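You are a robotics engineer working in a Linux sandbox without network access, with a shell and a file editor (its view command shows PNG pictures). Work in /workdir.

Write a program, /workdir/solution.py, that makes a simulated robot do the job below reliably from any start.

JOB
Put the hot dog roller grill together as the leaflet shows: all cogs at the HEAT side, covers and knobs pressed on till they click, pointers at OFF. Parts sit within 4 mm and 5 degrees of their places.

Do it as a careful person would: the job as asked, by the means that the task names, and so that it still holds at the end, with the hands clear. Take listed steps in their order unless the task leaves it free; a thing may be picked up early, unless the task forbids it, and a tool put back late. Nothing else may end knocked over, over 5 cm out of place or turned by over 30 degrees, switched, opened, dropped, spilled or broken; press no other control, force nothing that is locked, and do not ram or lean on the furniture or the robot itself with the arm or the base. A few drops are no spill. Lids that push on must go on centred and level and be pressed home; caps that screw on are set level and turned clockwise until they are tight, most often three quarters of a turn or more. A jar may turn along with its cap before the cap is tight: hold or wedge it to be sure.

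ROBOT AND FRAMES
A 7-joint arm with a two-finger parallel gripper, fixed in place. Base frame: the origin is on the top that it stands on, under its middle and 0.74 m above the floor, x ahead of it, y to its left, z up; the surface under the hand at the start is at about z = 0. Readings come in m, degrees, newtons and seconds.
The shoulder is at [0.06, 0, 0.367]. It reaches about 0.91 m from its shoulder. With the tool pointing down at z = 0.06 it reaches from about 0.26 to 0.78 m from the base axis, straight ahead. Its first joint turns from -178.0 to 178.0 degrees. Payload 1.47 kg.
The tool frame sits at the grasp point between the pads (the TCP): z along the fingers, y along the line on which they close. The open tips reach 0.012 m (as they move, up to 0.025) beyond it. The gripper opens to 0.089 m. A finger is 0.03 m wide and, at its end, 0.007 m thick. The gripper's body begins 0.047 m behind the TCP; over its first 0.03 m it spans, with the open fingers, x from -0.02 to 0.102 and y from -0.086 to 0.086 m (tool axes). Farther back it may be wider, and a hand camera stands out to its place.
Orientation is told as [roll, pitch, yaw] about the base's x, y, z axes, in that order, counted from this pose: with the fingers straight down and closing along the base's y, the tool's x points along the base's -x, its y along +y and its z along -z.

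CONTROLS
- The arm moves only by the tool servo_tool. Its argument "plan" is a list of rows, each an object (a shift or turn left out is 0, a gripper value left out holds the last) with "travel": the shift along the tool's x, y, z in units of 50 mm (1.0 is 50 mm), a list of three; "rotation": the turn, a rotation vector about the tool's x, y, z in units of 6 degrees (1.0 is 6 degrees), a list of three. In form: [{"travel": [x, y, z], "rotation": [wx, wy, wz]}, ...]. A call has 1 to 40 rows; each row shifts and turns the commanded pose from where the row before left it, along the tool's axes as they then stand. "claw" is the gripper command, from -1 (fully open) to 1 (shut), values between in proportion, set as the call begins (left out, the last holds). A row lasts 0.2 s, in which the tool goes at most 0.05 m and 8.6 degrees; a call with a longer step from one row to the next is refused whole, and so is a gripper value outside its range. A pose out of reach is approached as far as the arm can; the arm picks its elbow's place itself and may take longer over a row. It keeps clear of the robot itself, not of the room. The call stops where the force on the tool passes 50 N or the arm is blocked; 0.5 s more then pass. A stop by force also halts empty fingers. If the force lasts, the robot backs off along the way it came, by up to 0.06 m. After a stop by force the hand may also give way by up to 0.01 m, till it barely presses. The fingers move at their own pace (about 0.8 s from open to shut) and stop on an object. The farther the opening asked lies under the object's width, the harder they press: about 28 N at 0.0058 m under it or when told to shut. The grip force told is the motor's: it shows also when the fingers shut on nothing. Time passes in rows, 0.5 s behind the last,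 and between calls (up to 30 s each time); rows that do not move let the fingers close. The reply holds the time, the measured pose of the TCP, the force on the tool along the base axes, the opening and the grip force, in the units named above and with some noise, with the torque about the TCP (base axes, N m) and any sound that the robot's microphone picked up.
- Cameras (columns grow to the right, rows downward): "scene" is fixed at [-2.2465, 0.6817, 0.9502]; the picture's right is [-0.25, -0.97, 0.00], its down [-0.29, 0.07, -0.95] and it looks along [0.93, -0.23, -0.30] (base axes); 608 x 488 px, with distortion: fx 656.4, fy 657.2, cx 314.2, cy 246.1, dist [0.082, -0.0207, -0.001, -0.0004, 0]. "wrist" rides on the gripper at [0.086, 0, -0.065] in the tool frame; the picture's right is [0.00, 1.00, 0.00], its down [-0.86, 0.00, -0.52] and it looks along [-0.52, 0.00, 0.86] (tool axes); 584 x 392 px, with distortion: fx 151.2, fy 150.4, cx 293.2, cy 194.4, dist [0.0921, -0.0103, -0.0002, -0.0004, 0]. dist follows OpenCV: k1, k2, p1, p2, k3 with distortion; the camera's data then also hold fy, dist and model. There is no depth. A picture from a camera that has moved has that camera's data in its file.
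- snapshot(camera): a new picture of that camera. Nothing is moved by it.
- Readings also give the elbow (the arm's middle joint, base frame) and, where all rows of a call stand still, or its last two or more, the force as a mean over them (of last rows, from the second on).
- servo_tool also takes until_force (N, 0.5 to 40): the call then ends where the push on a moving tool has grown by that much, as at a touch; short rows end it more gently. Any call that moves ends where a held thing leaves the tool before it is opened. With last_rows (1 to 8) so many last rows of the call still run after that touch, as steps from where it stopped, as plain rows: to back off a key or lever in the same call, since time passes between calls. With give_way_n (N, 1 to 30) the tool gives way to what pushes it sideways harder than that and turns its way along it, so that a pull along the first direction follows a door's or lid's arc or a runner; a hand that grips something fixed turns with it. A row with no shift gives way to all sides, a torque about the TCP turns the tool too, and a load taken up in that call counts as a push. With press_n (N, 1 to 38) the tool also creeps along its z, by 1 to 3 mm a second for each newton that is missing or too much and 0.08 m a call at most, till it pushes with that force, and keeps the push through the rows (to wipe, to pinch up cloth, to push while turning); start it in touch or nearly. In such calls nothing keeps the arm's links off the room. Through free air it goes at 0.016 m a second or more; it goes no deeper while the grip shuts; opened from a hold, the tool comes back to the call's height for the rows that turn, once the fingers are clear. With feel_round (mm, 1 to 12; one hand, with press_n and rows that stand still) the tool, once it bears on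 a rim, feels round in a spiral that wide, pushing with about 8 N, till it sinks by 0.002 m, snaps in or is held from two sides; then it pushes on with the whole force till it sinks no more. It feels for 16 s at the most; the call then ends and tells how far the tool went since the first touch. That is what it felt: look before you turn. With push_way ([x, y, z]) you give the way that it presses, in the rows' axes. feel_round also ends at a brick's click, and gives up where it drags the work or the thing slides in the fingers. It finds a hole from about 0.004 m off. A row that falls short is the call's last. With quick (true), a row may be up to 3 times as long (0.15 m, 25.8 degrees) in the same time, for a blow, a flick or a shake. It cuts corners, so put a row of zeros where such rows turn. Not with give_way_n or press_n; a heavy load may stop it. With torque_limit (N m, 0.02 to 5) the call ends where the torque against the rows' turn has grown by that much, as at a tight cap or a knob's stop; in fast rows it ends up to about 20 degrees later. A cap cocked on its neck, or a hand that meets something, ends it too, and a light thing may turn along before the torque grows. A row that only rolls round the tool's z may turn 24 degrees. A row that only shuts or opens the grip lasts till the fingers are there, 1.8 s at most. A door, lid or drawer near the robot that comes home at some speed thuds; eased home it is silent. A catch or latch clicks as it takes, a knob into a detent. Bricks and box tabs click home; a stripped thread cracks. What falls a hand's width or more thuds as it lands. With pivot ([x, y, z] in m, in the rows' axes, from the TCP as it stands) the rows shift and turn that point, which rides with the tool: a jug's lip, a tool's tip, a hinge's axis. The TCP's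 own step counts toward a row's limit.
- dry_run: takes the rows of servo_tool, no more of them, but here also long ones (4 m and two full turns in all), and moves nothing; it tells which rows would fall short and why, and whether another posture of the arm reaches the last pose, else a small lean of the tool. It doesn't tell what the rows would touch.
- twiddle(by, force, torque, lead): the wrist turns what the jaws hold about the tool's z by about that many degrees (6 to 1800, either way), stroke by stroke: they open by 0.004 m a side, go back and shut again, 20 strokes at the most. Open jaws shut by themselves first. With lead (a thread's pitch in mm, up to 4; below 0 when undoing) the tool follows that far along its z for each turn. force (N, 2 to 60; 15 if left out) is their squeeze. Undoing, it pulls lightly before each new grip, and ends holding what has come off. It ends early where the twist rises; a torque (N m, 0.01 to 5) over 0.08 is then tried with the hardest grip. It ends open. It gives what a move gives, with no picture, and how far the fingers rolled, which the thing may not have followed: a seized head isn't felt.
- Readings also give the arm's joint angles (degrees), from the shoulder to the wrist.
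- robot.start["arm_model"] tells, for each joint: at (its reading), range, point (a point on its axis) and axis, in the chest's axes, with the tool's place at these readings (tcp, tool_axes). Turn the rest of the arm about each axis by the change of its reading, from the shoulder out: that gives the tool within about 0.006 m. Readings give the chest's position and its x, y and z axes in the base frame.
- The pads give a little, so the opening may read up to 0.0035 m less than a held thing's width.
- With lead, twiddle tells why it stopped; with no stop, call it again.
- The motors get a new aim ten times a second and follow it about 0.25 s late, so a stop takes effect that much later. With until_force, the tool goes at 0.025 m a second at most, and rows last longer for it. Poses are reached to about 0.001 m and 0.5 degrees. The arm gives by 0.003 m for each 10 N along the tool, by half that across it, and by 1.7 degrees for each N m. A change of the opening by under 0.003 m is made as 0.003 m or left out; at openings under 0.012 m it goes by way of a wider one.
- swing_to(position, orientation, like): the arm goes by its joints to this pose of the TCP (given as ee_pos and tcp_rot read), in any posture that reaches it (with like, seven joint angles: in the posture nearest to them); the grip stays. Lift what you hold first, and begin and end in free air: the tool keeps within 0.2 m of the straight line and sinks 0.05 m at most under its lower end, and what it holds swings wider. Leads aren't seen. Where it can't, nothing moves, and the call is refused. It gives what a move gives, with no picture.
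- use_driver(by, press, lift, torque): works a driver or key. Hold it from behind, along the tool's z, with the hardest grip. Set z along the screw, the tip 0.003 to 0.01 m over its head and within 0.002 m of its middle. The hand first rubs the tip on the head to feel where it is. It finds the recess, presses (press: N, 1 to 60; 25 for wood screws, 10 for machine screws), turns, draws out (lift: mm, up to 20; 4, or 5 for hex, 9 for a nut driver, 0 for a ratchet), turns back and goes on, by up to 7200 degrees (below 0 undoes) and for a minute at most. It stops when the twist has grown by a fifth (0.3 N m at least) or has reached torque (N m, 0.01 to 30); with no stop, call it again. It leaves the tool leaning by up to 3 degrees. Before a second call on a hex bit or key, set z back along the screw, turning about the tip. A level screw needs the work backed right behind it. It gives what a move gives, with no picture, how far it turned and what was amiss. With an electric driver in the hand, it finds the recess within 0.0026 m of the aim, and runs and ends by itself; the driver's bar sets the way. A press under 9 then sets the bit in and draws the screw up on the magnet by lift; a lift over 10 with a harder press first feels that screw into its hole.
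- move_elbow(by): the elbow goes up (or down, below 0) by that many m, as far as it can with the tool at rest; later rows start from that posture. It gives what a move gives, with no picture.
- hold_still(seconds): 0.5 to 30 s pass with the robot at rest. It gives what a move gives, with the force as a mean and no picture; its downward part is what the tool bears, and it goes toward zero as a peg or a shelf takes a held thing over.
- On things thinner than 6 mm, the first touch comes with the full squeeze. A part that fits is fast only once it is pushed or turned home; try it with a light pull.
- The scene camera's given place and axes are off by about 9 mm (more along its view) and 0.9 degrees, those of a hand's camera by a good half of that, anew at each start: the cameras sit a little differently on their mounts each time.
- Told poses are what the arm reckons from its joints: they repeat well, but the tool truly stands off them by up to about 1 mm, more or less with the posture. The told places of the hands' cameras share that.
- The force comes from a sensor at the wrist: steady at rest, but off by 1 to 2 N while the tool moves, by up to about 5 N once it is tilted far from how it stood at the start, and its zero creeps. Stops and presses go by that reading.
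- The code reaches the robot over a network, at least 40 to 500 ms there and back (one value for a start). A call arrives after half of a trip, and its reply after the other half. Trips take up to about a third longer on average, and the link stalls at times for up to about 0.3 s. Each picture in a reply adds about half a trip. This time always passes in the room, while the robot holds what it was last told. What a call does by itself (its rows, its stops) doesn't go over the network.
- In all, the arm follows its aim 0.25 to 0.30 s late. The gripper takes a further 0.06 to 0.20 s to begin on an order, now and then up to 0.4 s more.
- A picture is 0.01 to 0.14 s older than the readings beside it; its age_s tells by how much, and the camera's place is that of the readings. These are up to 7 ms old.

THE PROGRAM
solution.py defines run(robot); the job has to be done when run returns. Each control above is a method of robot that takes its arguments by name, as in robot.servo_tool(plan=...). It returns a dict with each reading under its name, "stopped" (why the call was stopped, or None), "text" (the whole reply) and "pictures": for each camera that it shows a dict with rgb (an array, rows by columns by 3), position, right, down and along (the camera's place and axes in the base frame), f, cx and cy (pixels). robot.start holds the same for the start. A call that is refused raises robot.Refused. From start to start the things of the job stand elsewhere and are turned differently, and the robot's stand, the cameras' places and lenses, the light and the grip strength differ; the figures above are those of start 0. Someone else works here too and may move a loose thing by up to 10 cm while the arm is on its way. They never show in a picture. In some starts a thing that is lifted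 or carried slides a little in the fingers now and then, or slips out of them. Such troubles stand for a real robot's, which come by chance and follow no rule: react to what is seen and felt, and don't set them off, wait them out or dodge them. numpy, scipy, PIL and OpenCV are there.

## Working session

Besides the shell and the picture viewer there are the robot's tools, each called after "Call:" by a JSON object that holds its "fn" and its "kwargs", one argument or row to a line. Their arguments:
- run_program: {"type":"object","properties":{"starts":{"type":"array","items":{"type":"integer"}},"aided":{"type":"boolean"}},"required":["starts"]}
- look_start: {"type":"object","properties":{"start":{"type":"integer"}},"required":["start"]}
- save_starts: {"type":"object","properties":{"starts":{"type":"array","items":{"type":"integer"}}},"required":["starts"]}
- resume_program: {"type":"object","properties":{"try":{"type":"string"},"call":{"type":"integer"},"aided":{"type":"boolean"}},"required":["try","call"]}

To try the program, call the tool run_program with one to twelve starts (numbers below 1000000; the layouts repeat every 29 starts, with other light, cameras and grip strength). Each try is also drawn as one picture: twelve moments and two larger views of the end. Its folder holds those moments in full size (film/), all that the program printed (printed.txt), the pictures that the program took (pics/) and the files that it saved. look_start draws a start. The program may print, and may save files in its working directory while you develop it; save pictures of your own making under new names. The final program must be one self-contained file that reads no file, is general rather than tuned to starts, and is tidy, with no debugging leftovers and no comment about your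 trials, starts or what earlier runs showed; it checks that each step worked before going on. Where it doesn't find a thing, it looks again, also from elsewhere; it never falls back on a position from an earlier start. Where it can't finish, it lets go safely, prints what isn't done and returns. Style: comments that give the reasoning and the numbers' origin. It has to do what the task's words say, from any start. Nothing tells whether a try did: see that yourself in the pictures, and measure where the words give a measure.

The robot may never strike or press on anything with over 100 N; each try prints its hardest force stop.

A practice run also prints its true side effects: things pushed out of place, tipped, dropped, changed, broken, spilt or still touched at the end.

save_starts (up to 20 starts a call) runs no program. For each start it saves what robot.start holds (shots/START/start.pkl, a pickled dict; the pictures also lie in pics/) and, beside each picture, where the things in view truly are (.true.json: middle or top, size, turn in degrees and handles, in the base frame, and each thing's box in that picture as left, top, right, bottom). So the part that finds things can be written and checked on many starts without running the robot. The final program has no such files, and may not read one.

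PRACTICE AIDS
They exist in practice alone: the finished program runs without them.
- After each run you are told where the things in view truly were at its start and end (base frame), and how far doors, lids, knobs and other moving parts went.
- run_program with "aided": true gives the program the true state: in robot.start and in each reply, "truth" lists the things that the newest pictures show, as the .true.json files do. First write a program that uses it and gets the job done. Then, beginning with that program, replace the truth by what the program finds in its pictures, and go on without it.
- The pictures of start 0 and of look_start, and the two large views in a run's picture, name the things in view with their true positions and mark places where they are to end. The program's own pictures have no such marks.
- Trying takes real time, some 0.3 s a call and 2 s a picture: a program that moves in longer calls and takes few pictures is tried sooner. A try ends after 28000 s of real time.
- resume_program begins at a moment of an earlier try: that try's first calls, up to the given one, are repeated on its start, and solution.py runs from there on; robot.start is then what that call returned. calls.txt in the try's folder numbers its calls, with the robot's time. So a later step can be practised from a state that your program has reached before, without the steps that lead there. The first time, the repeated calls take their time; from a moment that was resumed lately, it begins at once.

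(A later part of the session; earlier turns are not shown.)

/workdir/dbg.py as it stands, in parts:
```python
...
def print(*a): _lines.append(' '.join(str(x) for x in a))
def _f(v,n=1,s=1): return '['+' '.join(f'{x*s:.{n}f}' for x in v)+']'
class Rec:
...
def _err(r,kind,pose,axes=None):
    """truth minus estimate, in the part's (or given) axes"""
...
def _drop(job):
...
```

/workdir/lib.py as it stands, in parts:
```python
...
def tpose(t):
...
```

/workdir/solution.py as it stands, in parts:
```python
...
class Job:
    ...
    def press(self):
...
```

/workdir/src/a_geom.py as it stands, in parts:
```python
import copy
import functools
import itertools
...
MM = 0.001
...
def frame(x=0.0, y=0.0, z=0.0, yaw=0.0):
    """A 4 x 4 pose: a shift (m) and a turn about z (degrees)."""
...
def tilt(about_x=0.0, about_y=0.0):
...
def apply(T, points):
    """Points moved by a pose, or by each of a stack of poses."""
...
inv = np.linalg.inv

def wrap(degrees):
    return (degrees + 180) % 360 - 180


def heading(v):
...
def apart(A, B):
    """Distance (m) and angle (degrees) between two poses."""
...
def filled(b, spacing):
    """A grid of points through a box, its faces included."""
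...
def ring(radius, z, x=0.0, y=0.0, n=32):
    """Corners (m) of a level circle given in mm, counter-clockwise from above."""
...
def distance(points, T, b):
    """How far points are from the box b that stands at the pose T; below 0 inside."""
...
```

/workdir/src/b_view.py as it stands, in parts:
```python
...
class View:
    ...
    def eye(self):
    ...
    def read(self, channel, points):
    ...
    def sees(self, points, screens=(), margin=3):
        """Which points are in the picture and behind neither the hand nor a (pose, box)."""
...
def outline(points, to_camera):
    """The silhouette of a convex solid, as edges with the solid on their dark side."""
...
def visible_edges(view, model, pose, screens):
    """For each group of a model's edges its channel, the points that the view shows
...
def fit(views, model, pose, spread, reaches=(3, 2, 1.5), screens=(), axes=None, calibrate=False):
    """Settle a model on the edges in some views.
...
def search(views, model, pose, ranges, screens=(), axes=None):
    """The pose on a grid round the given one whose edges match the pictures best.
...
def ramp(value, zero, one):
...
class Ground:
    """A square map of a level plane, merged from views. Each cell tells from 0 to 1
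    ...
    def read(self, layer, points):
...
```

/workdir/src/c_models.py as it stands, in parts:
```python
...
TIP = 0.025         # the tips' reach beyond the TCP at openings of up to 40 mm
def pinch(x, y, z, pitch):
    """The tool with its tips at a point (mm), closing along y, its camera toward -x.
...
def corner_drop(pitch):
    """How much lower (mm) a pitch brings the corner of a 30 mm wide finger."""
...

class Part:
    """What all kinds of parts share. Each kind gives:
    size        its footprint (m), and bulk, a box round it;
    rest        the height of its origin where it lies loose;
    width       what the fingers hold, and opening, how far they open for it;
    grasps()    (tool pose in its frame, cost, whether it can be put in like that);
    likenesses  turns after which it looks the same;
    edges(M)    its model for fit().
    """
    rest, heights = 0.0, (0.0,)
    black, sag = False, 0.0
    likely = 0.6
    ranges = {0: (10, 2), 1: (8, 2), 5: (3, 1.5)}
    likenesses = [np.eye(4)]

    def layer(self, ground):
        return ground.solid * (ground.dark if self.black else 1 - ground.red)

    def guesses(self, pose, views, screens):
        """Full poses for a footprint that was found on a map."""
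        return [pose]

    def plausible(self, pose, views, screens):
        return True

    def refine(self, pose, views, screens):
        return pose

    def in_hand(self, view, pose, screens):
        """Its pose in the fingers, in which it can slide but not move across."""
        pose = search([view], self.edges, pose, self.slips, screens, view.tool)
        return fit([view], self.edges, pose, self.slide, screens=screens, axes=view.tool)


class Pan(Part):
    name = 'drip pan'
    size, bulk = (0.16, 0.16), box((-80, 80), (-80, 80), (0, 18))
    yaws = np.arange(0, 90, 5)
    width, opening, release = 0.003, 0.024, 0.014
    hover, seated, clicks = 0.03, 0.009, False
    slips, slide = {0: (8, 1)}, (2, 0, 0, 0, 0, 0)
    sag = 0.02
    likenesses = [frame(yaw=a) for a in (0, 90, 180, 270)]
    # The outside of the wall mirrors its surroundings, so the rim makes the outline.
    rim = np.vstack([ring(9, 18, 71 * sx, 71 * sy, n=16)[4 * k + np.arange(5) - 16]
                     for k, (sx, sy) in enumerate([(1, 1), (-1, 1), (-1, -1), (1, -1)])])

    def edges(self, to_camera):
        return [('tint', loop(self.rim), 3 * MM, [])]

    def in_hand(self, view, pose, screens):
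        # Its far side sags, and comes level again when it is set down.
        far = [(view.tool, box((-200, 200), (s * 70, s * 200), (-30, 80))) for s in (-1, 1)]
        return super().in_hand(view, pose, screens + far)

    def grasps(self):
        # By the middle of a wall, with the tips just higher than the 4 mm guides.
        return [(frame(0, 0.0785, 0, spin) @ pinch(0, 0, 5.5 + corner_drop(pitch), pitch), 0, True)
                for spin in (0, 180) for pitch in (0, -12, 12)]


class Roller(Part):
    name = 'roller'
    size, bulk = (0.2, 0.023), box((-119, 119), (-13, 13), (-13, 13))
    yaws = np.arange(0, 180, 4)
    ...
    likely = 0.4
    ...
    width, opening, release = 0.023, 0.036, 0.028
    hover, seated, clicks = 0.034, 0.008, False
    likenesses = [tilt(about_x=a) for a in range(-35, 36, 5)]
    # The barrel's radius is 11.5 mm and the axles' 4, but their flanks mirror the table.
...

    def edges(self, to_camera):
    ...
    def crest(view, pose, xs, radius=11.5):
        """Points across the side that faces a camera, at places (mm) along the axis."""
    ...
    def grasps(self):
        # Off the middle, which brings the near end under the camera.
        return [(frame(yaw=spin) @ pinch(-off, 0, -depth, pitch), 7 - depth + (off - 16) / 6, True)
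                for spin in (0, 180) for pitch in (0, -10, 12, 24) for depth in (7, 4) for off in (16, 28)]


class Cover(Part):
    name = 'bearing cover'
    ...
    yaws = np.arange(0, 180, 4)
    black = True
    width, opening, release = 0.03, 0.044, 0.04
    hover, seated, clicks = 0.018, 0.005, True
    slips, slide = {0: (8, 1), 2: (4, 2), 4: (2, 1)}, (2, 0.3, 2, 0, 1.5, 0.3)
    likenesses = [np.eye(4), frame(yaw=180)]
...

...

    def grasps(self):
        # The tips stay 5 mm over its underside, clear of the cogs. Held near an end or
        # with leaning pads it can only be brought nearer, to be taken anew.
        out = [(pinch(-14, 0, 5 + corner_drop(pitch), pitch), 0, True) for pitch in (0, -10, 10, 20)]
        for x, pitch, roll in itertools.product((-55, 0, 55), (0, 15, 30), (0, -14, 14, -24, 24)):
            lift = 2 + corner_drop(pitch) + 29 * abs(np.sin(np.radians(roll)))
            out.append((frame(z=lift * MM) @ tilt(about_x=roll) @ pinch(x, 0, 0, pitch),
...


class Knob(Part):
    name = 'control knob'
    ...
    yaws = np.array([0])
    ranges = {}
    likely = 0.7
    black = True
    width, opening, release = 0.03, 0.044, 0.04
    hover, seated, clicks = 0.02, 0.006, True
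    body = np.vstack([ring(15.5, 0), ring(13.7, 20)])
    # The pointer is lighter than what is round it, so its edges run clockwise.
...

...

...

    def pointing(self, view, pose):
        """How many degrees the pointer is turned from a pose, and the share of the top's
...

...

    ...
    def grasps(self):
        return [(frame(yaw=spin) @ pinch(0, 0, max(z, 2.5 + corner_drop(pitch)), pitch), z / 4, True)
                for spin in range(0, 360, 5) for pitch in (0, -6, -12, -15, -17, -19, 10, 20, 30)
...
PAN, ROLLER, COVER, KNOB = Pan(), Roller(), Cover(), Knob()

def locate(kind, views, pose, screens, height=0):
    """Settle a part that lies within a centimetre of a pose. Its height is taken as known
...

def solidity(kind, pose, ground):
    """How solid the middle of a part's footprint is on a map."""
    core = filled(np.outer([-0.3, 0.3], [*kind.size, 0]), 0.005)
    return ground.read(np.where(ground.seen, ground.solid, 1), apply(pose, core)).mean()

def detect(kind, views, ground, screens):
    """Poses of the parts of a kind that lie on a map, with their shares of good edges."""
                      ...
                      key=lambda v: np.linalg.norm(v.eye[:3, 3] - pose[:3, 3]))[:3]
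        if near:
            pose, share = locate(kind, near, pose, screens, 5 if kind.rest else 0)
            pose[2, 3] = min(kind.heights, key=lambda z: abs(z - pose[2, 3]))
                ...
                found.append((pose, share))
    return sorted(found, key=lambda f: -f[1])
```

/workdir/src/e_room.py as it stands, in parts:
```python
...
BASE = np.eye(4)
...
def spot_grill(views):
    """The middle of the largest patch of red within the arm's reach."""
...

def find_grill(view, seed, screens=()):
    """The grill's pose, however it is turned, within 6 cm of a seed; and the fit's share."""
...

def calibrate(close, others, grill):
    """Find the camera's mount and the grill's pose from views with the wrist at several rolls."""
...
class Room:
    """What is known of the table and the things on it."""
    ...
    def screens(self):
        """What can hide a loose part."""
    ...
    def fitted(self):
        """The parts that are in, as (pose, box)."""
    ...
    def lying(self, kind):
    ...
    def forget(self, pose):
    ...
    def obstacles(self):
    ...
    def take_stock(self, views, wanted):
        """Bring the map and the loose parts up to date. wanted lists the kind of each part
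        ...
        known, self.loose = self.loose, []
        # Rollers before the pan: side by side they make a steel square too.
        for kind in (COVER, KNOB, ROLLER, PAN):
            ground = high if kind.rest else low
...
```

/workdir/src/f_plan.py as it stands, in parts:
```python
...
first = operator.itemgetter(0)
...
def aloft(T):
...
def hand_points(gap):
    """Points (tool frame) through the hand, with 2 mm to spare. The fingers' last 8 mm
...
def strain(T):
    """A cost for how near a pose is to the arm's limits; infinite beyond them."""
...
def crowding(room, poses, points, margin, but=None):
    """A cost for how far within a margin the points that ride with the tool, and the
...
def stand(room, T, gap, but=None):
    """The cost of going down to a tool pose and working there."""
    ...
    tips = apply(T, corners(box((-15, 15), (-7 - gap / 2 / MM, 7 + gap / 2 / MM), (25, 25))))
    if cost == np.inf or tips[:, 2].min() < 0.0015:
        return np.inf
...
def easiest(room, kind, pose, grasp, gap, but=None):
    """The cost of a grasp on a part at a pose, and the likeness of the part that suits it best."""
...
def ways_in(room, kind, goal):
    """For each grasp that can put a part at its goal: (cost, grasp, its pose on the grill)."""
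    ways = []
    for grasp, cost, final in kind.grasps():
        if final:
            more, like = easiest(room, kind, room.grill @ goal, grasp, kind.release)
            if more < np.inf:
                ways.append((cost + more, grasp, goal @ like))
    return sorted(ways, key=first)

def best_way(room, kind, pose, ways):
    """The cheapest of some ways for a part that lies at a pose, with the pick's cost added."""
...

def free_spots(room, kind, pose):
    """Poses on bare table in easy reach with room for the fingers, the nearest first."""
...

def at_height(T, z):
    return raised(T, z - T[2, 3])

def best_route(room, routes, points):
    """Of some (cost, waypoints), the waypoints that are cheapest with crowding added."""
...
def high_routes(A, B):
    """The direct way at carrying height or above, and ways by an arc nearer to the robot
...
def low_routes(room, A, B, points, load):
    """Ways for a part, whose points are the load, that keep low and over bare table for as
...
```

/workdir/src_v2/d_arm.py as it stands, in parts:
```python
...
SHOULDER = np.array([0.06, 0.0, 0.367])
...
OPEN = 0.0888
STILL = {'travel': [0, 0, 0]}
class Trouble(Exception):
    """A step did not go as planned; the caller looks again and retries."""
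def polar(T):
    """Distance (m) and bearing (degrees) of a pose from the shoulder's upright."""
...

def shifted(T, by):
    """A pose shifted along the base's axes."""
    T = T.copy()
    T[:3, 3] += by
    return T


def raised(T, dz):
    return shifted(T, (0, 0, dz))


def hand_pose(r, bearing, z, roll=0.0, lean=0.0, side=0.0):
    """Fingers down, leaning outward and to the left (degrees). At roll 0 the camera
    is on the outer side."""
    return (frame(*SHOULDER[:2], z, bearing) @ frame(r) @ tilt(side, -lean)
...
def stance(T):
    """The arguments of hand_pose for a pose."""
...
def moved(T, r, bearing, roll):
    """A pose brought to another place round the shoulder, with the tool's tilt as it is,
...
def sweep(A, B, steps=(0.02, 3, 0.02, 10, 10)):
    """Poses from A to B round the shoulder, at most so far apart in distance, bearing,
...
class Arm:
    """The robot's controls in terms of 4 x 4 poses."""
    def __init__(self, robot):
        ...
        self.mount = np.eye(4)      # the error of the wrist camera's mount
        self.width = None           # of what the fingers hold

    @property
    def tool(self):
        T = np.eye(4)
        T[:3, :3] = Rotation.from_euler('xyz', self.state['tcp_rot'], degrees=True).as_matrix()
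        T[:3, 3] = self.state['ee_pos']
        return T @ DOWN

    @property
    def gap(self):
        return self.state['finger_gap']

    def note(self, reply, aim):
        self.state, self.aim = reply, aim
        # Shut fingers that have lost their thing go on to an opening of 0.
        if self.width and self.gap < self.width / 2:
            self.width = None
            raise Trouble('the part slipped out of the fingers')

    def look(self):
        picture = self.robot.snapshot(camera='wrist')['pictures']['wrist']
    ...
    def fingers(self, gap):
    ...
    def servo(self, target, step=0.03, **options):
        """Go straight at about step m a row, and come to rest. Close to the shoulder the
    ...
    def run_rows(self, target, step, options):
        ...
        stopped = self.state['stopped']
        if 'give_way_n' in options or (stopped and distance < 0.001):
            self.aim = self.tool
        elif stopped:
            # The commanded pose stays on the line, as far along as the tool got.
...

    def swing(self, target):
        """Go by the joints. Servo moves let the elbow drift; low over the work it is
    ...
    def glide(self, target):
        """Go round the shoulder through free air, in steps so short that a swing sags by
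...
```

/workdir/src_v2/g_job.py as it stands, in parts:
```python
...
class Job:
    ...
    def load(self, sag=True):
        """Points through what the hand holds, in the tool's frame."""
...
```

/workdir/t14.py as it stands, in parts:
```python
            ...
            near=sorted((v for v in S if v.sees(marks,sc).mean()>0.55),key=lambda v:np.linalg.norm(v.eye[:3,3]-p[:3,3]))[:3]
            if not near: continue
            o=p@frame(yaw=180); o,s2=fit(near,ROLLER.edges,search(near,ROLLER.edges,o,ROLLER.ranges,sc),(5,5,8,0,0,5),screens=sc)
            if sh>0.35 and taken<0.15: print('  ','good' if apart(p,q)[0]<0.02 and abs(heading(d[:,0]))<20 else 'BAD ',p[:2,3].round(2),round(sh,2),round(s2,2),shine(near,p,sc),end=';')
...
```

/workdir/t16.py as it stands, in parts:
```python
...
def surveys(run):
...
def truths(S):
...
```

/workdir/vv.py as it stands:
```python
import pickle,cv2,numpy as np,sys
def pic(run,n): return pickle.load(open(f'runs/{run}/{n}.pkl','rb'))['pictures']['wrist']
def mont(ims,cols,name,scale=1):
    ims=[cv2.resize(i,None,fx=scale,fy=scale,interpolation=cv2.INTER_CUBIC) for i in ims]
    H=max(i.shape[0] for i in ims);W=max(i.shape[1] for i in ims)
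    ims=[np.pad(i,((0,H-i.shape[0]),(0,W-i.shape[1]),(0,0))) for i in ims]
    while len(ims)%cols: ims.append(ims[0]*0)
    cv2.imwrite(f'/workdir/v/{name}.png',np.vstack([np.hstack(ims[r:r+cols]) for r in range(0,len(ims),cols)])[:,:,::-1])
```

```bash
cd /workdir && cat > t20.py <<'EOF'
from t16 import *
import lib; lib.print=lambda *a:None
def feats(kind,near,pose,screens):
    out=[]
    if kind is ROLLER:
        for g in range(4):
            out.append(fit(near,lambda M:[ROLLER.edges(M)[g]],pose,(0,)*6,(1.5,),screens)[1])
        for xs in ((-96,-83),(94,83),(-96,-60)):
            C=[(v,ROLLER.crest(v,pose,xs)) for v in near]
            L=[v.read('red',P).mean(1) for v,P in C if v.sees(P,screens).all()]
            out.append(np.divide(*np.sum(L,0)) if L else -1)
    if kind is KNOB:
        for g in range(2):
            out.append(fit(near,lambda M:[KNOB.edges(M)[g]],pose,(0,)*6,(1.5,),screens)[1])
        top=apply(pose,ring(13,20.5))
        out+=[KNOB.pointing(v,pose)[1] for v in near if v.sees(top,screens).all()]
    return np.round(out,2).tolist()
for run in sys.argv[1:]:
    G,V,SS=surveys(run); room=Room([V[k] for k in SS[0]],G); screens=room.screens()
    for ks in SS[:5]:
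        S=[V[k] for k in ks]
        TP=[tpose(x) for x in truths(S) if tpose(x)[0] and x['centre'][2]<0.04]
        for kind,z in ((ROLLER,0.022),(KNOB,0.014)):
            g=Ground(S,room.hue,(0.25,0),0.9,z,screens=screens)
            for layer in (g.solid,g.dark): layer*=distance(g.points,*room.table)<-0.015
            for pose,sh in detect(kind,S,g,screens):
                marks = apply(pose, filled(kind.bulk, 0.02))
                near = sorted((v for v in S if v.sees(marks, screens).mean() > 0.55),key=lambda v: np.linalg.norm(v.eye[:3, 3] - pose[:3, 3]))[:3]
                ok=any(kk is kind and apart(pose,q)[0]<0.012 for kk,q in TP)
                print(kind.name[-4:],ok,run[-2:],ks[0],pose[:2,3].round(2),round(sh,2),len(near),feats(kind,near,pose,screens))
EOF
(python3 t20.py 018_start30 018_start33 > /tmp/a.txt &  python3 t20.py 018_start35 018_start36 > /tmp/b.txt; wait; cat /tmp/a.txt /tmp/b.txt | sort | awk '{k=$1$2; if (n[k]++%2==0 || $2=="False") print}')
```

```text
knob True 35 123 [ 0.18 -0.4 ] 0.92 2 [1.0, 0.59, 0.96, 0.85]
knob True 35 123 [ 0.36 -0.47] 0.99 2 [1.0, 0.94, 0.99, 0.95]
knob True 35 244 [ 0.36 -0.47] 1.0 3 [1.0, 1.0, 0.97, 0.98]
knob True 35 259 [ 0.18 -0.4 ] 0.95 2 [1.0, 0.72, 0.97, 0.92]
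knob True 35 259 [ 0.36 -0.47] 1.0 2 [1.0, 1.0, 0.99, 0.95]
knob True 35 4 [ 0.36 -0.47] 0.85 3 [1.0, 0.25, 0.97, 0.35]
ller False 35 123 [ 0.55 -0.55] 0.47 1 [0.41, 0.0, 0.0, 0.0, -1.0, 0.94, -1.0]
ller False 35 123 [0.49 0.16] 0.65 3 [0.94, 0.13, 0.43, 0.0, -1.0, -1.0, -1.0]
ller False 35 123 [0.5  0.06] 0.42 3 [0.23, 0.62, 0.36, 0.0, -1.0, 1.02, -1.0]
ller False 35 259 [0.56 0.28] 0.45 1 [0.79, 0.0, 0.04, 0.0, -1.0, 1.07, -1.0]
ller True 30 4 [0.27 0.09] 0.68 3 [0.49, 0.92, 1.0, 0.72, 0.35, 1.0, 0.32]
ller True 35 123 [0.3  0.27] 0.68 3 [0.5, 0.96, 0.96, 0.95, 0.37, 1.0, 0.38]
ller True 35 4 [0.29 0.41] 0.74 3 [0.63, 0.97, 0.82, 0.68, 0.41, 0.97, 0.38]
ller True 35 4 [0.3  0.27] 0.65 3 [0.51, 0.98, 0.81, 0.79, 0.4, 0.97, 0.37]
ller True 35 4 [0.3  0.36] 0.61 3 [0.49, 0.71, 1.0, 0.79, 0.34, 1.02, 0.32]
ller True 36 4 [0.21 0.15] 0.73 2 [0.6, 0.58, 0.47, 0.35, 0.16, 1.07, 0.15]
ller True 36 4 [0.26 0.07] 0.65 3 [0.57, 0.63, 1.0, 0.84, 0.36, 0.99, 0.34]Traceback (most recent call last):
  File "/workdir/t20.py", line 30, in <module>
    print(kind.name[-4:],ok,run[-2:],ks[0],pose[:2,3].round(2),round(sh,2),len(near),feats(kind,near,pose,screens))
                                                                                     ~~~~~^^^^^^^^^^^^^^^^^^^^^^^^
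  File "/workdir/t20.py", line 7, in feats
    out.append(fit(near,lambda M:[ROLLER.edges(M)[g]],pose,(0,)*6,(1.5,),screens)[1])
               ~~~^^^^^^^^^^^^^^^^^^^^^^^^^^^^^^^^^^^^^^^^^^^^^^^^^^^^^^^^^^^^^^^
  File "/workdir/src/b_view.py", line 163, in fit
    m = np.vstack([measure(v, model, pose, reach, screens) for v in views])
    return _nx.concatenate(arrs, 0, dtype=dtype, casting=casting)
           ~~~~~~~~~~~~~~~^^^^^^^^^^^^^^^^^^^^^^^^^^^^^^^^^^^^^^^
ValueError: need at least one array to concatenate
Traceback (most recent call last):
  File "/workdir/t20.py", line 30, in <module>
    print(kind.name[-4:],ok,run[-2:],ks[0],pose[:2,3].round(2),round(sh,2),len(near),feats(kind,near,pose,screens))
                                                                                     ~~~~~^^^^^^^^^^^^^^^^^^^^^^^^
  File "/workdir/t20.py", line 7, in feats
    out.append(fit(near,lambda M:[ROLLER.edges(M)[g]],pose,(0,)*6,(1.5,),screens)[1])
               ~~~^^^^^^^^^^^^^^^^^^^^^^^^^^^^^^^^^^^^^^^^^^^^^^^^^^^^^^^^^^^^^^^
  File "/workdir/src/b_view.py", line 163, in fit
    m = np.vstack([measure(v, model, pose, reach, screens) for v in views])
ValueError: need at least one array to concatenate
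```

```bash
cd /workdir && python3 - <<'EOF'
def sub(f,a,b,n=1):
    s=open(f).read(); assert s.count(a)>=1,(f,a); open(f,'w').write(s.replace(a,b,n))
sub('t20.py',"                ok=any","                if not near: continue\n                ok=any")
sub('t20.py',"for kind,z in ((ROLLER,0.022),(KNOB,0.014)):","for kind,z in ((KNOB,0.014),):")
sub('t20.py',"SS[:5]","SS")
EOF
(python3 t20.py 018_start30 018_start33 017_start30 > /tmp/a.txt &  python3 t20.py 018_start35 018_start36 017_start35 > /tmp/b.txt; wait; cat /tmp/a.txt /tmp/b.txt | sort | awk '{k=$1$2; if (n[k]++%2==0 || $2=="False") print}')
```

```text
knob False 30 172 [ 0.34 -0.02] 0.8 1 [0.77, 0.94, 0.8]
knob False 35 223 [0.2  0.26] 0.72 1 [0.71, 0.75, 0.81]
knob True 30 172 [ 0.21 -0.69] 0.83 3 [0.98, 0.21, 0.99, 0.99, 0.98]
knob True 30 172 [ 0.39 -0.69] 0.87 3 [0.92, 0.67, 0.99, 0.98, 0.97]
knob True 30 212 [ 0.21 -0.69] 0.98 3 [0.98, 0.98, 0.98, 0.99, 0.98]
knob True 30 274 [ 0.21 -0.69] 0.9 2 [0.94, 0.56, 0.97]
knob True 30 320 [ 0.2  -0.78] 0.83 1 [0.89, 0.56, 0.98]
knob True 30 361 [ 0.39 -0.69] 0.93 3 [0.98, 0.71, 0.99, 0.98, 0.95]
knob True 30 388 [ 0.2  -0.78] 0.94 3 [0.93, 0.97, 0.99]
knob True 30 4 [ 0.21 -0.69] 0.94 3 [0.97, 0.81, 0.98, 0.97, 0.93]
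knob True 30 4 [ 0.39 -0.69] 0.91 3 [0.96, 0.69, 0.98, 0.99, 0.94]
knob True 30 435 [ 0.21 -0.78] 0.8 3 [0.97, 0.05, 0.29]
knob True 30 65 [ 0.21 -0.69] 0.94 1 [0.97, 0.81, 0.95]
knob True 30 65 [ 0.39 -0.7 ] 0.91 1 [0.94, 0.81, 0.88]
knob True 30 81 [ 0.39 -0.7 ] 0.88 1 [0.97, 0.5, 0.83]
knob True 33 316 [ 0.22 -0.33] 0.93 1 [1.0, 0.62, 0.89]
knob True 33 4 [ 0.34 -0.39] 0.94 2 [0.98, 0.78, 0.85, 0.86]
knob True 35 123 [ 0.18 -0.4 ] 0.94 2 [1.0, 0.69, 0.97, 0.87]
knob True 35 223 [ 0.18 -0.4 ] 0.96 2 [1.0, 0.81, 0.96, 0.94]
knob True 35 244 [ 0.18 -0.4 ] 0.98 2 [1.0, 0.91, 0.95, 0.94]
knob True 35 259 [ 0.18 -0.4 ] 0.92 2 [1.0, 0.59, 0.97, 0.88]
knob True 35 259 [ 0.36 -0.47] 0.77 2 [1.0, 0.19, 0.99, 0.19]
knob True 35 319 [ 0.18 -0.4 ] 0.9 2 [1.0, 0.44, 0.98, 0.92]
knob True 35 319 [ 0.36 -0.47] 1.0 2 [1.0, 1.0, 0.99, 0.96]
knob True 35 374 [ 0.36 -0.47] 0.84 2 [1.0, 0.16, 0.4, 0.44]
knob True 35 395 [ 0.36 -0.47] 1.0 3 [1.0, 0.98, 0.99, 0.98, 0.96]
knob True 35 4 [ 0.18 -0.4 ] 0.95 2 [1.0, 0.72, 0.91, 0.93]
knob True 35 4 [ 0.36 -0.47] 0.99 3 [1.0, 0.94, 0.96, 0.98, 0.73]
knob True 35 440 [ 0.18 -0.41] 0.71 2 [0.82, 0.28, 0.89, 0.84]
knob True 35 73 [ 0.18 -0.4 ] 0.88 2 [1.0, 0.41, 0.96, 0.89]
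knob True 35 73 [ 0.36 -0.47] 0.98 2 [1.0, 0.91, 0.99, 0.97]
knob True 36 241 [ 0.26 -0.68] 0.89 1 [1.0, 0.0]
knob True 36 255 [ 0.26 -0.68] 1.0 3 [1.0, 1.0, 0.98, 0.96, 0.98]
knob True 36 288 [ 0.26 -0.68] 0.95 3 [0.95, 0.94, 0.94]
knob True 36 288 [ 0.27 -0.61] 0.84 3 [0.98, 0.27, 0.98, 0.96, 0.95]
knob True 36 303 [ 0.26 -0.68] 0.85 3 [1.0, 0.21, 0.98, 0.99, 0.98]
knob True 36 303 [ 0.27 -0.61] 1.0 3 [1.0, 1.0, 0.99, 1.0, 0.96]
knob True 36 335 [ 0.26 -0.68] 1.0 3 [1.0, 1.0, 0.99, 0.96]
knob True 36 335 [ 0.27 -0.61] 1.0 3 [1.0, 1.0, 0.99, 0.99]
knob True 36 4 [ 0.26 -0.68] 0.98 3 [1.0, 0.96, 0.97, 0.99]
```

```bash
cd /workdir && python3 - <<'EOF'
import pickle
L=pickle.load(open('runs/018_start33/log.pkl','rb'))
for j in L[0][2]['arm_model']['joints'] if 'joints' in L[0][2]['arm_model'] else L[0][2]['arm_model']: print(j if not isinstance(j,dict) else j['range'],end=' ')
import collections,glob
print(collections.Counter(o.get('heard') for f in glob.glob('runs/01[789]*/log.pkl')+glob.glob('runs/02*/log.pkl') for n,k,o in pickle.load(open(f,'rb')) if isinstance(o,dict)))
EOF
cat tp.py
```

```text
at range point axis slides tcp tool_axes Counter({None: 2624, 'snap': 22, 'pop': 3, 'thud': 2})
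from lib import *
from tab import things
import time
STEPS=[(PAN,frame(0,.03,.05))]+[(ROLLER,frame(0,y*MM,.086)) for y in (102,66,30,-6,-42)]+[(COVER,frame(x,.03,.1,90)) for x in (-.12,.12)]+[(KNOB,frame(x,-.108,.0504,90)) for x in (-.085,.085)]
class FakeGround(Ground):
    def __init__(s,T):
        s.cell=0.004; s.origin=np.array([0.25,0])-0.9; a=np.arange(-0.9,0.9,0.004); x,y=np.meshgrid(0.25+a,a,indexing='ij'); s.points=np.dstack([x,y,0*x+0.01])
        s.bare=np.ones(x.shape,bool)
        for t in T:
            h=np.array(t['size'])/2; s.bare&=distance(s.points,frame(*t['centre'][:2],0.01,t['yaw']),np.array([-h,h]))>0
        s.bare&=distance(s.points,frame(z=-0.07),STAND[0])>0
def fakeroom(T):
    room=Room.__new__(Room); room.ground=FakeGround(T); room.off_table=np.zeros(room.ground.bare.shape)
    g=[t for t in T if t['name']=='roller grill'][0]; room.grill=frame(*g['centre'][:2],0,g['yaw'])
    l=[t for t in T if t['name']=='grill leaflet']
    room.leaflet=(frame(*l[0]['centre'][:2],0,l[0]['yaw']) if l else room.grill@(frame(0,0.28) if g['yaw']>-130 else frame(yaw=90)@frame(0,0.28)))@LEAFLET_FACE
    room.loose=[tpose(t) for t in T if tpose(t)[0]]; room.placed=[]; room.failures=[]
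    return room
if __name__=='__main__':
  for i in map(int,sys.argv[1:]):
    T=things(i)
    if not any(t['name']=='roller grill' for t in T): print(i,'no grill'); continue
    room=fakeroom(T); s=f'{i}:'; t0=time.time()
    for kind,goal in STEPS:
        ways=ways_in(room,kind,goal)
        c=[(best_way(room,kind,p,ways),p) for k,p in room.loose if k is kind]
        if not c: s+=f' [{kind.name[-4:]} none {len(ways)}]'; room.placed.append((kind,goal)); continue
        (cost,g,end),p=min(c,key=lambda w:w[0][0])
        if cost==np.inf:
            try: g,spot=way_round(room,kind,p,ways); s+=f' [{kind.name[-4:]} PARK {stance(p@g)[[0,4,5]].round(2)} {polar(spot)[0]:.2f}]'; B=spot@g; end=goal
            except Trouble as e: s+=f' [{kind.name[-4:]} FAIL {len(ways)}]'; room.loose=[l for l in room.loose if l[1] is not p]; continue
        else: s+=f' {cost:.1f}'+(f'<{stance(p@g)[4]:.0f},{stance(p@g)[5]:.0f};{stance(room.grill@end@g)[4]:.0f},{stance(room.grill@end@g)[5]:.0f},z{g[2,3]*1000:.0f}>' if cost>9 else ''); B=room.grill@end@g
        room.loose=[l for l in room.loose if l[1] is not p]
        A=p@g; pts=np.vstack([hand_points(kind.width),apply(inv(g),filled(kind.bulk,0.02))])
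        load=apply(inv(g),filled(kind.bulk-np.outer([1,0],[0,0,kind.sag]),0.02)); pts=np.vstack([pts,load]); A=raised(A,0.02); B=raised(B,kind.hover)
        w=best_route(room,low_routes(room,A,B,pts,load),pts)
        if w: s+=f'(n{len(w)} {w[0][2,3]*1000:.0f}>{w[-1][2,3]*1000:.0f})'
        else: s+='(HIGH)' if best_route(room,high_routes(A,B),pts) else '(BLOCKED)'
        room.placed.append((kind,end))
    print(s,f'{time.time()-t0:.0f}s',flush=True)
```

```bash
cd /workdir && python3 - <<'EOF'
def sub(f,a,b,n=1):
    s=open(f).read(); assert s.count(a)>=1,(f,a); open(f,'w').write(s.replace(a,b,n))
def between(f,a,b,new):
    s=open(f).read(); i=s.index(a); j=s.index(b,i) if b else len(s); open(f,'w').write(s[:i]+new+s[j:])
sub('src/a_geom.py','import copy\n','import collections\nimport copy\n')
sub('src/a_geom.py','''def wrap(degrees):
    return (degrees + 180) % 360 - 180
''','''def shifted(T, by):
    """A pose shifted along the base's axes."""
    T = T.copy()
    T[:3, 3] += by
    return T


def raised(T, dz):
    return shifted(T, (0, 0, dz))


def at_height(T, z):
    return raised(T, z - T[2, 3])
''')
sub('dbg.py','def _f(v','def wrap(d): return (d+180)%360-180\ndef _f(v')
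between('src/d_arm.py','def shifted(T, by):','def hand_pose','')
between('src/f_plan.py','def at_height(T, z):','def best_route','')

f='src/c_models.py'
between(f,'class Part:','class Pan(Part):','''class Part:
    """What all kinds of parts share. Each kind gives:
    size        its footprint (m), and bulk, a box round it;
    rest        the height of its origin on the maps, and heights, where it may truly lie;
    top         the height over its origin at which fingertips can press on it;
    width       what the fingers hold; opening and release, how far they open to take it and
                to let it go;
    hover       how far over its place it is sure to be free, and seated, how far down it must
                get to have found its pins, slots or guides;
    grasps()    (tool pose in its frame, cost);
    likenesses  turns after which it looks the same;
    edges(M)    its model for fit(); likely is the least share of good edges that it shows;
    ranges      where search() looks for it, and slips and slide, how it can move in the fingers.
    """
    rest, heights = 0.0, (0.0,)
    black, clicks, sag = False, False, 0.0
    likely = 0.7
    ranges = {0: (10, 2), 1: (8, 2), 5: (3, 1.5)}
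    likenesses = [np.eye(4)]

    def middle(self, pose):
        return apply(pose, self.bulk.mean(0))

    def layer(self, ground):
        return ground.solid * (ground.dark if self.black else 1 - ground.red)

    def guesses(self, pose, views, screens):
        """Full poses for a footprint that was found on a map."""
        return [pose]

    def plausible(self, pose, views, screens):
        return True

    def refine(self, pose, views, screens):
        return pose

    def in_hand(self, view, pose, screens):
        """Its pose in the fingers, in which it can slide but not move across."""
        pose = search([view], self.edges, pose, self.slips, screens, view.tool)
        return fit([view], self.edges, pose, self.slide, screens=screens, axes=view.tool)

    def as_fitted(self, view, pose, screens):
        """Where it is after it was let go at a pose on the grill; None if that can't be seen."""
        return pose


''')
sub(f,"    hover, seated, clicks = 0.03, 0.009, False\n","    hover, seated, top = 0.03, 0.009, 0.001\n")
sub(f,"    hover, seated, clicks = 0.034, 0.008, False\n","    hover, seated, top = 0.034, 0.008, 0.0115\n")
sub(f,"    hover, seated, clicks = 0.018, 0.005, True\n","    hover, seated, top = 0.018, 0.007, 0.016\n")
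sub(f,"    hover, seated, clicks = 0.02, 0.006, True\n","    hover, seated, top = 0.05, 0.007, 0.02\n")
sub(f,"    black = True\n","    black = clicks = True\n",2)
sub(f,'''    def grasps(self):
        # By the middle of a wall''','''    def as_fitted(self, view, pose, screens):
        pose, share = locate(self, [view], pose, screens, height=2)
        return pose if share > 0.6 else None

    def grasps(self):
        # By the middle of a wall''')
sub(f,"corner_drop(pitch), pitch), 0, True)\n                for spin in (0, 180) for pitch in (0, -12, 12)]","corner_drop(pitch), pitch), 0)\n                for spin in (0, 180) for pitch in (0, -12, 12)]")
between(f,'''    def plausible(self, pose, views, screens):
        """The cog has''','''    def in_hand(self, view, pose, screens):
        """Find where the shine''','''    def plausible(self, pose, views, screens):
        """The cog has about 0.4 of the barrel's brightness beside it, the plain end all of it."""
        ratios = []
        for xs in ((-96, -83), (94, 83)):
            crests = [(view, self.crest(view, pose, xs)) for view in views]
            light = [v.read('red', P).mean(1) for v, P in crests if v.sees(P, screens).all()]
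            ratios.append(np.divide(*np.sum(light, 0)) if light else 1)
        return ratios[0] < 0.67 < ratios[1]

    def as_fitted(self, view, pose, screens):
        return next((T for T in self.guesses(pose, [view], screens)
                     if self.plausible(T, [view], screens)), None)

''')
sub(f,"7 - depth + (off - 16) / 6, True)","7 - depth + (off - 16) / 6)")
sub(f,"slips, slide = {0: (8, 1), 2: (4, 2), 4: (2, 1)}","slips, slide = {0: (8, 1), 2: (4, 2), 4: (6, 1)}")
between(f,'''        # The tips stay 5 mm over its underside''','class Knob(Part)','''        # The tips stay 5 mm over its underside, clear of the cogs.
        return [(pinch(-14, 0, 5 + corner_drop(pitch), pitch), 0) for pitch in (0, -10, 10, 20)]


''')
sub(f,"    ranges = {}\n    likely = 0.7\n","    ranges = {0: (8, 2), 1: (8, 2)}\n")
between(f,'''    def edges(self, to_camera):
        return [('red', outline(self.body''','''    def pointing(''','''    def shape(self, to_camera):
        return [('red', outline(self.body, to_camera), 2 * MM, [])]

    def edges(self, to_camera):
        facing = inv(to_camera)[2, 3] > 0.04
        return self.shape(to_camera) + [('red', self.pointer, 2 * MM, [])] * int(facing)

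    def lie(self, x, y, floor, yaw, lean):
        """Its pose on a floor, with its middle over x, y and its top leaning toward yaw."""
        pose = frame(x, y, 0, yaw) @ tilt(about_y=lean) @ frame(z=-0.01)
        return raised(pose, floor - apply(pose, self.body)[:, 2].min())

    def guesses(self, pose, views, screens):
        """Upright, with the pointer along the lightest ray on the top. After a fall it may
        stand on its head, or lie on its side, where its taper adds 5 degrees."""
        place = *self.middle(pose)[:2], apply(pose, self.body)[:, 2].min()
        pose = search(views, self.shape, self.lie(*place, 0, 0), {0: (10, 1.5), 1: (10, 1.5)}, screens)
        pose = fit(views, self.shape, pose, (2, 2, 0, 0, 0, 0), screens=screens)[0]
        rays = apply(pose, [ring(r, 20, n=120) for r in (5, 7, 9, 11)])
        light = sum(v.read('red', rays).mean(0) for v in views if v.sees(rays, screens).all())
        yield pose @ frame(yaw=3 * np.argmax(light))
        yield self.lie(*place, 0, 180)
        for yaw in range(0, 360, 30):
            yield self.lie(*place, yaw, 95)

''')
between(f,'''    def refine(self, pose, views, screens):
        top =''','''    def layer(self, ground):
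        """Dark patches''','''    def turns(self, pose, views, screens):
        """The pointer's turn from a pose in each view that shows it well."""
        top = apply(pose, ring(13, 20.5))
        fits = [self.pointing(v, pose) for v in views if v.sees(top, screens).all()]
        return [turn for turn, explained in fits if explained > 0.83]

    def plausible(self, pose, views, screens):
        return not upright(pose) or bool(self.turns(pose, views, screens))

    def refine(self, pose, views, screens):
        turns = upright(pose) and self.turns(pose, views, screens)
        return pose @ frame(yaw=np.mean(turns)) if turns else pose

    def in_hand(self, view, pose, screens):
        pose = search([view], self.shape, pose, {0: (4, 1), 2: (5, 1)}, screens, view.tool)
        pose, share = fit([view], self.shape, pose, (1, 0.7, 2, 0, 0, 0), screens=screens, axes=view.tool)
        # From this side the pointer reads only to 3 degrees; more than that is a slide.
        turned = self.refine(pose, [view], screens)
        return turned if apart(pose, turned)[1] > 3.5 else pose, share

    def as_fitted(self, view, pose, screens):
        found, share = locate(self, [view], pose, screens)
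        print('    fitted', round(share, 2), np.round(self.turns(found, [view], screens), 1))  # DEV
        return self.refine(found, [view], screens) if upright(found) and share > 0.4 else None

''')
sub(f,"pitch), z / 4, True)","pitch), z / 4)")
between(f,'def locate(kind','def solidity','''def upright(pose):
    return pose[2, 2] > 0.75


def locate(kind, views, pose, screens, height=0):
    """Settle a part that lies within a centimetre of a pose. Its height is taken as known
    within so many mm: views from one side can't tell it."""
    best = pose, 0.0
    ranges = {**kind.ranges, 2: (height, 5)}
    for guess in kind.guesses(pose, views, screens):
        level = frame(*kind.middle(guess), heading(guess[:, 0]))
        guess = search(views, kind.edges, guess, ranges, screens, level)
        guess, share = fit(views, kind.edges, guess, (5, 5, height, 0, 0, 5), screens=screens, axes=level)
        # A fallen part shows no mark, so it counts for less.
        share -= 0 if upright(guess) else 0.1
        if share > best[1] and kind.plausible(guess, views, screens):
            best = guess, share
            if share > 0.75 and upright(guess):
                break
    return best


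''')
between(f,'''        if near:
            pose, share = locate''','''    return sorted(found''','''        if near and solidity(kind, pose, ground) > 0.4:
            pose, share = locate(kind, near, pose, screens, 5 if kind.rest else 0)
            if kind.rest:
                pose = at_height(pose, min(kind.heights, key=lambda z: abs(z - pose[2, 3])))
            if share > kind.likely:
                found.append((pose, share))
''')
sub(f,"ground.read(np.where(ground.seen, ground.solid, 1), apply(pose, core)).mean()","ground.read(np.where(ground.seen, ground.solid, 1), kind.middle(pose) + core @ pose[:3, :3].T).mean()")

f='src/e_room.py'
sub(f,"for kind in (COVER, KNOB, ROLLER, PAN):","for kind in (COVER, ROLLER, PAN, KNOB):")
sub(f,"# Rollers before the pan: side by side they make a steel square too.","# Rollers come early: side by side they look like the pan, and their cogs like knobs.")
between(f,'def find_grill','def calibrate','''def find_grill(view, seed, reach, yaws, screens=()):
    """The grill's pose within so many mm of a seed and 15 degrees of some turns of it;
    and the fit's share."""
    ranges, fits = {0: (reach, 5), 1: (reach, 5), 5: (15, 3)}, []
    for yaw in yaws:
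        pose = search([view], grill_edges, seed @ frame(yaw=yaw), ranges, screens)
        fits.append(fit([view], grill_edges, pose, (10, 10, 10, 0, 0, 3), (4, 3, 2, 1.5), screens))
    return max(fits, key=lambda f: f[1])


''')

f='src/d_arm.py'
sub(f,"        self.width = None           # of what the fingers hold\n","        self.width = None           # of what the fingers hold\n        self.clicked = False        # whether a snap was heard, and no pop since\n")
between(f,'    def note(self','    def look(self','''    @property
    def down(self):
        """Straight down in the tool's axes."""
        return (-self.aim[2, :3]).tolist()

    def note(self, reply, aim):
        self.state, self.aim = reply, aim
        heard = reply.get('heard') or ''
        if 'snap' in heard or 'pop' in heard:
            self.clicked = heard.rfind('snap') > heard.rfind('pop')
        # Shut fingers that have lost their thing go on to an opening of 0.
        if self.width and self.gap < self.width / 2:
            self.width, self.aim = None, self.tool
            raise Trouble('it slipped out of the fingers')

''')
sub(f,"        if 'give_way_n' in options or (stopped and distance < 0.001):\n            self.aim = self.tool\n","""        # Giving way moves the commanded pose, and in free air the tool is where that is.
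        astray = distance < 0.001 if stopped else apart(self.tool, target)[0] > 0.0015
        if 'give_way_n' in options or astray:
            self.aim = self.tool
""")
sub(f,'    def swing(self, target):','''    def press(self, force):
        """Bear down for 2 s. The arm bends sideways as it pushes, so it gives way to the sides."""
        self.note(self.robot.servo_tool(plan=[STILL] * 10, press_n=force, push_way=self.down,
                                        give_way_n=3), self.aim)
        self.aim = self.tool

    def swing(self, target):''')

f='src/f_plan.py'
sub(f,'''    if cost == np.inf or tips[:, 2].min() < 0.0015:''','''    if cost == np.inf or min(tips[:, 2].min(), apply(T, hand_points(gap))[:, 2].min() - 0.002) < 0.0015:''')
sub(f,'''    for grasp, cost, final in kind.grasps():
        if final:
            more, like = easiest(room, kind, room.grill @ goal, grasp, kind.release)
            if more < np.inf:
                ways.append((cost + more, grasp, goal @ like))
''','''    for grasp, cost in kind.grasps():
        more, like = easiest(room, kind, room.grill @ goal, grasp, kind.release)
        if more < np.inf:
            ways.append((cost + more, grasp, goal @ like))
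''')
between(f,'def free_spots','def best_route','''def is_free(room, kind, spot, but=None):
    """Whether there is bare table for a part at a spot, with room for the fingers."""
    patch = apply(spot, filled(kind.bulk + np.outer([-1, 1], [0.025, 0.025, 0]), 0.01))
    bare = room.ground.read(room.ground.bare.view(np.uint8), patch) > 0
    if but is not None:
        bare |= distance(patch, but, kind.bulk) < 0.015
    return bare.all() and all(distance(patch, *o).min() > 0 for o in room.obstacles() if o[0] is not but)


def free_spots(room, kind, pose):
    """Poses on bare table in easy reach, the nearest first."""
    spots = [frame(*hand_pose(r, bearing, 0)[:2, 3], kind.heights[0], yaw)
             for r in np.arange(0.3, 0.66, 0.05) for bearing in range(-110, 111, 5)
             for yaw in range(0, 360, 30)]
    spots.sort(key=lambda T: np.linalg.norm(T[:2, 3] - pose[:2, 3]))
    return (spot for spot in spots if is_free(room, kind, spot))


def picks(room, kind, pose, but):
    """The best of the grasps that can take a part at a pose."""
    grasps = [(cost + stand(room, pose @ like @ grasp, kind.opening, but), like @ grasp)
              for grasp, cost in kind.grasps() for like in kind.likenesses]
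    grasps.sort(key=first)
    return [grasp for cost, grasp in grasps if cost < grasps[0][0] + 2]


def fingertip(T, point):
    """The tool as it is turned in T, with the lowest edge of its shut fingers at a point."""
    edge = -0.015 * np.clip(T[2, 0] / 0.1, -1, 1)
    return shifted(T, point - apply(T, [edge, 0, TIP]))


# What to do with a part: 'fit' it, 'park' it on the table, or 'drag' it there.
Move = collections.namedtuple('Move', 'how grasp end')


def way_round(room, kind, pose, ways):
    """For a part that can't go in as it lies: a spot from which it can."""
    grasps = picks(room, kind, pose, pose)
    for bound in (6, np.inf):
        for spot in free_spots(room, kind, pose) if grasps else ():
            grasp = next((g for g in grasps if stand(room, spot @ g, kind.opening, pose) < bound), None)
            if grasp is not None and best_way(room, kind, spot, ways)[0] < ways[0][0] + bound:
                return Move('park', grasp, spot)


def way_up(room, pose):
    """For a knob that has fallen over: take it with the hand pitched one way and set it down
    pitched the other. It drops upright from 45 degrees; from its head that takes two goes."""
    middle, fallen = KNOB.middle(pose), np.degrees(np.arccos(max(pose[2, 2], -1)))
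    sides = range(0, 360, 15) if fallen > 150 else [heading(pose[:, 2])]
    options = []
    # The camera limits the pitch to -30 degrees, the wrist to 55.
    for side, sign, pitch in itertools.product(sides, (1, -1), (-30, -15, 0, 15, 35, 55)):
        # The tips reach 8 mm past its middle, and stay over what it lies on.
        tool = frame(*middle, side + 90 + 90 * sign) @ pinch(0, 0, 0, pitch) @ frame(z=0.008)
        lowest = middle[2] - 0.008 * np.cos(np.radians(pitch)) - corner_drop(pitch) * MM
        tool = raised(tool, max(apply(pose, KNOB.body)[:, 2].min() + 0.0025 - lowest, 0))
        last = np.clip(pitch + sign * fallen, -30, 55)
        left = fallen - abs(last - pitch)
        cost = stand(room, tool, KNOB.opening, pose) + left / 10 + 10 * (left > 42)
        options.append((cost, inv(pose) @ tool, last))
    cost, grasp, last = min(options, key=first)
    for spot in free_spots(room, KNOB, pose) if cost < np.inf else ():
        r, bearing = polar(spot)
        end = hand_pose(r, bearing, 0, 0, last) @ inv(grasp)
        end = shifted(end, spot[:3, 3] - KNOB.middle(end))
        end = raised(end, -min(apply(end, KNOB.body)[:, 2].min(),
                               apply(end @ grasp, [[-0.015, 0, TIP], [0.015, 0, TIP]])[:, 2].min() - 0.002))
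        if (last < 0 or r > 0.48) and stand(room, end @ grasp, KNOB.opening, pose) < 9:
            return Move('park', grasp, end)


def way_to_drag(room, kind, pose):
    """For a part that the fingers can't get round, too far out or too close to something:
    they press on its top and slide it to where they can. A lean lengthens their reach."""
    r, bearing = polar(pose)
    top = kind.middle(pose) + [0, 0, kind.top - kind.bulk.mean(0)[2]]
    tools = [fingertip(hand_pose(r, bearing, 0, roll, lean), top)
             for lean in (0, 15, 25, 35, 45) for roll in ((0,) if lean else (0, -90, 90))]
    for length, turn in itertools.product((0.05, 0.09, 0.13), (0, 30, -30, 60, -60, 90, -90, 135, -135, 180)):
        by = -length * frame(yaw=bearing + turn)[:3, 0]
        end = shifted(pose, by)
        swept = apply(np.linspace(pose, end, 6), filled(kind.bulk, 0.02))
        if polar(end)[0] > 0.7 or any(distance(swept, *o).min() < 0 for o in room.obstacles() if o[0] is not pose):
            continue
        cost, tool = min(((stand(room, T, 0, pose) + stand(room, shifted(T, by), 0, pose), T) for T in tools),
                         key=first)
        if cost < 15 and (not upright(pose) or picks(room, kind, end, pose)):
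            return Move('drag', inv(pose) @ tool, end)


def next_move(room, kind, pose, ways):
    if upright(pose):
        cost, grasp, end = best_way(room, kind, pose, ways)
        move = Move('fit', grasp, end) if cost < np.inf else way_round(room, kind, pose, ways)
    else:
        move = way_up(room, pose)
    move = move or way_to_drag(room, kind, pose)
    if not move:
        raise Trouble('the fingers cannot get at it')
    return move


def vantages(room, view, points, height, count, variant):
    """Hand poses that between them show the most of some points, from near by and more than
    once. Each variant has other poses to choose from."""
    poses = [hand_pose(r + 0.033 * (variant % 3), bearing + 5 * variant % 12, height, roll + 20 * (variant % 4))
             for r in np.arange(0.2, 0.61, 0.1) for bearing in range(-120, 120, 12) for roll in (-120, -30, 60)]
    screens = room.screens() + room.fitted()
    merit = np.array([v.sees(points, screens) * ramp(np.linalg.norm(points - v.eye[:3, 3], axis=1), 2.4 * height, height)
                      for v in map(view.imagined, poses)])
    need, chosen = np.ones(len(points)), []
    while len(chosen) < count and merit.any():
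        k = np.argmax(merit @ need)
        if strain(poses[k]) + crowding(room, [poses[k]], hand_points(OPEN), 0.04) < 3:
            chosen.append(poses[k])
            need *= 1 - 0.9 * merit[k]
        merit[k] = 0
    return sorted(chosen, key=lambda T: polar(T)[1])


''')
EOF
cat > src/g_job.py <<'EOF'


# ---------------------------------------------------------------- the job

# The leaflet's steps in their order, with each part's pose on the grill.
STEPS = ([(PAN, frame(0, 0.03, 0.05))]
         + [(ROLLER, frame(0.0004, y * MM, 0.086)) for y in (102, 66, 30, -6, -42)]
         + [(COVER, frame(x, 0.03, 0.1, 90)) for x in (-0.12, 0.12)]
         + [(KNOB, frame(x, -0.108, 0.0504, 90)) for x in (-0.085, 0.085)])


def on_grill(pose):
    return pose[2, 3] > 0.045


class Job:
    def __init__(self, robot):
        self.arm = Arm(robot)
        self.room = None
        self.held = None        # (kind, its pose in the tool's frame)
        self.view = None        # the latest one
        self.focus = None       # where to look first if something goes wrong
        self.surveys = 0

    @property
    def wanted(self):
        """The kinds of the parts that aren't in yet."""
        return [kind for kind, _ in STEPS[len(self.room.placed) if self.room else 0:]]

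    # ------------------------------------------------------------ looking

    def look(self):
        self.view = self.arm.look()
        return self.view

    def look_from(self, pose):
        """A view from high up, before the room is known."""
        self.arm.glide(pose)
        self.arm.servo(pose)
        return self.look()

    def begin(self, attempt):
        """Find the grill, calibrate the camera on it, and map the table."""
        arm = self.arm
        arm.mount[:] = np.eye(4)
        arm.servo(at_height(arm.aim, 0.4))
        views = [self.look_from(hand_pose(0.36, polar(arm.aim)[1] + (0, 40, -40)[attempt], 0.4, 0, 10))]
        bearing = polar(spot_grill(views))[1] + 8 * attempt
        views += [self.look_from(hand_pose(0.42, bearing + turn, 0.36, 0, 20)) for turn in (45, -45, 0)]
        grill, share = find_grill(views[-1], spot_grill(views), 60, range(0, 360, 30))
        print('first', share)  # DEV
        if share > 0.55:
            r, bearing = polar(grill)
            close = [self.look_from(hand_pose(max(r, 0.28), bearing, 0.24, roll)) for roll in (-100, 0, 100)]
            grill, share = calibrate(close, views, grill)
            print('grill', grill[:2, 3].round(4), round(heading(grill[:, 0]), 1), round(share, 2), (arm.mount[:3, 3] / MM).round(1), Rotation.from_matrix(arm.mount[:3, :3]).as_rotvec(degrees=True).round(2))  # DEV
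            _pk.dump((grill, arm.mount), open('cal.pkl', 'wb'))  # DEV
        if share < 0.7:
            raise Trouble('the grill is not to be seen')
        self.room = Room(views + close, grill)
        self.room.take_stock(views + close, self.wanted)

    def survey(self, around=None):
        """Look over the table in reach, or round a pose, from other places each time."""
        room = self.room
        points = room.ground.points[::8, ::8].reshape(-1, 3)
        middle, reach = (SHOULDER, 0.86) if around is None else (around[:3, 3], 0.2)
        points = points[(distance(points, *room.table) < 0)
                        & (np.linalg.norm((points - middle)[:, :2], axis=1) < reach)]
        self.surveys += 1
        poses = vantages(room, self.view, points, *((0.28, 6) if around is None else (0.2, 3)), self.surveys)
        print('  survey', around is None, [tuple(float(x) for x in stance(T)[[0, 1, 3]].round(2)) for T in poses])  # DEV
        views = []
        for pose in poses:
            self.travel(pose)
            views.append(self.look())
        room.take_stock(views, self.wanted)

    def refind_grill(self):
        """It stands loose, so it may have been moved."""
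        room = self.room
        r, bearing = polar(room.grill)
        self.travel(hand_pose(max(r, 0.28), bearing, 0.28))
        view, screens = self.look(), room.fitted()
        grill, share = fit([view], grill_edges, room.grill, (3, 3, 0, 0, 0, 1), (4, 3, 2), screens)
        print('  refind grill', ((inv(room.grill) @ grill)[:3, 3] / MM).round(1), round(share, 2))  # DEV
        if share < 0.8:
            found, better = find_grill(view, room.grill, 110, (-30, 0, 30))
            if better > share + 0.1:
                grill = fit([view], grill_edges, at_height(found, 0), (5, 5, 0, 0, 0, 1))[0]
        if np.any(np.greater(apart(grill, room.grill), (0.002, 0.7))):
            room.grill = grill

    def local_grill(self, view):
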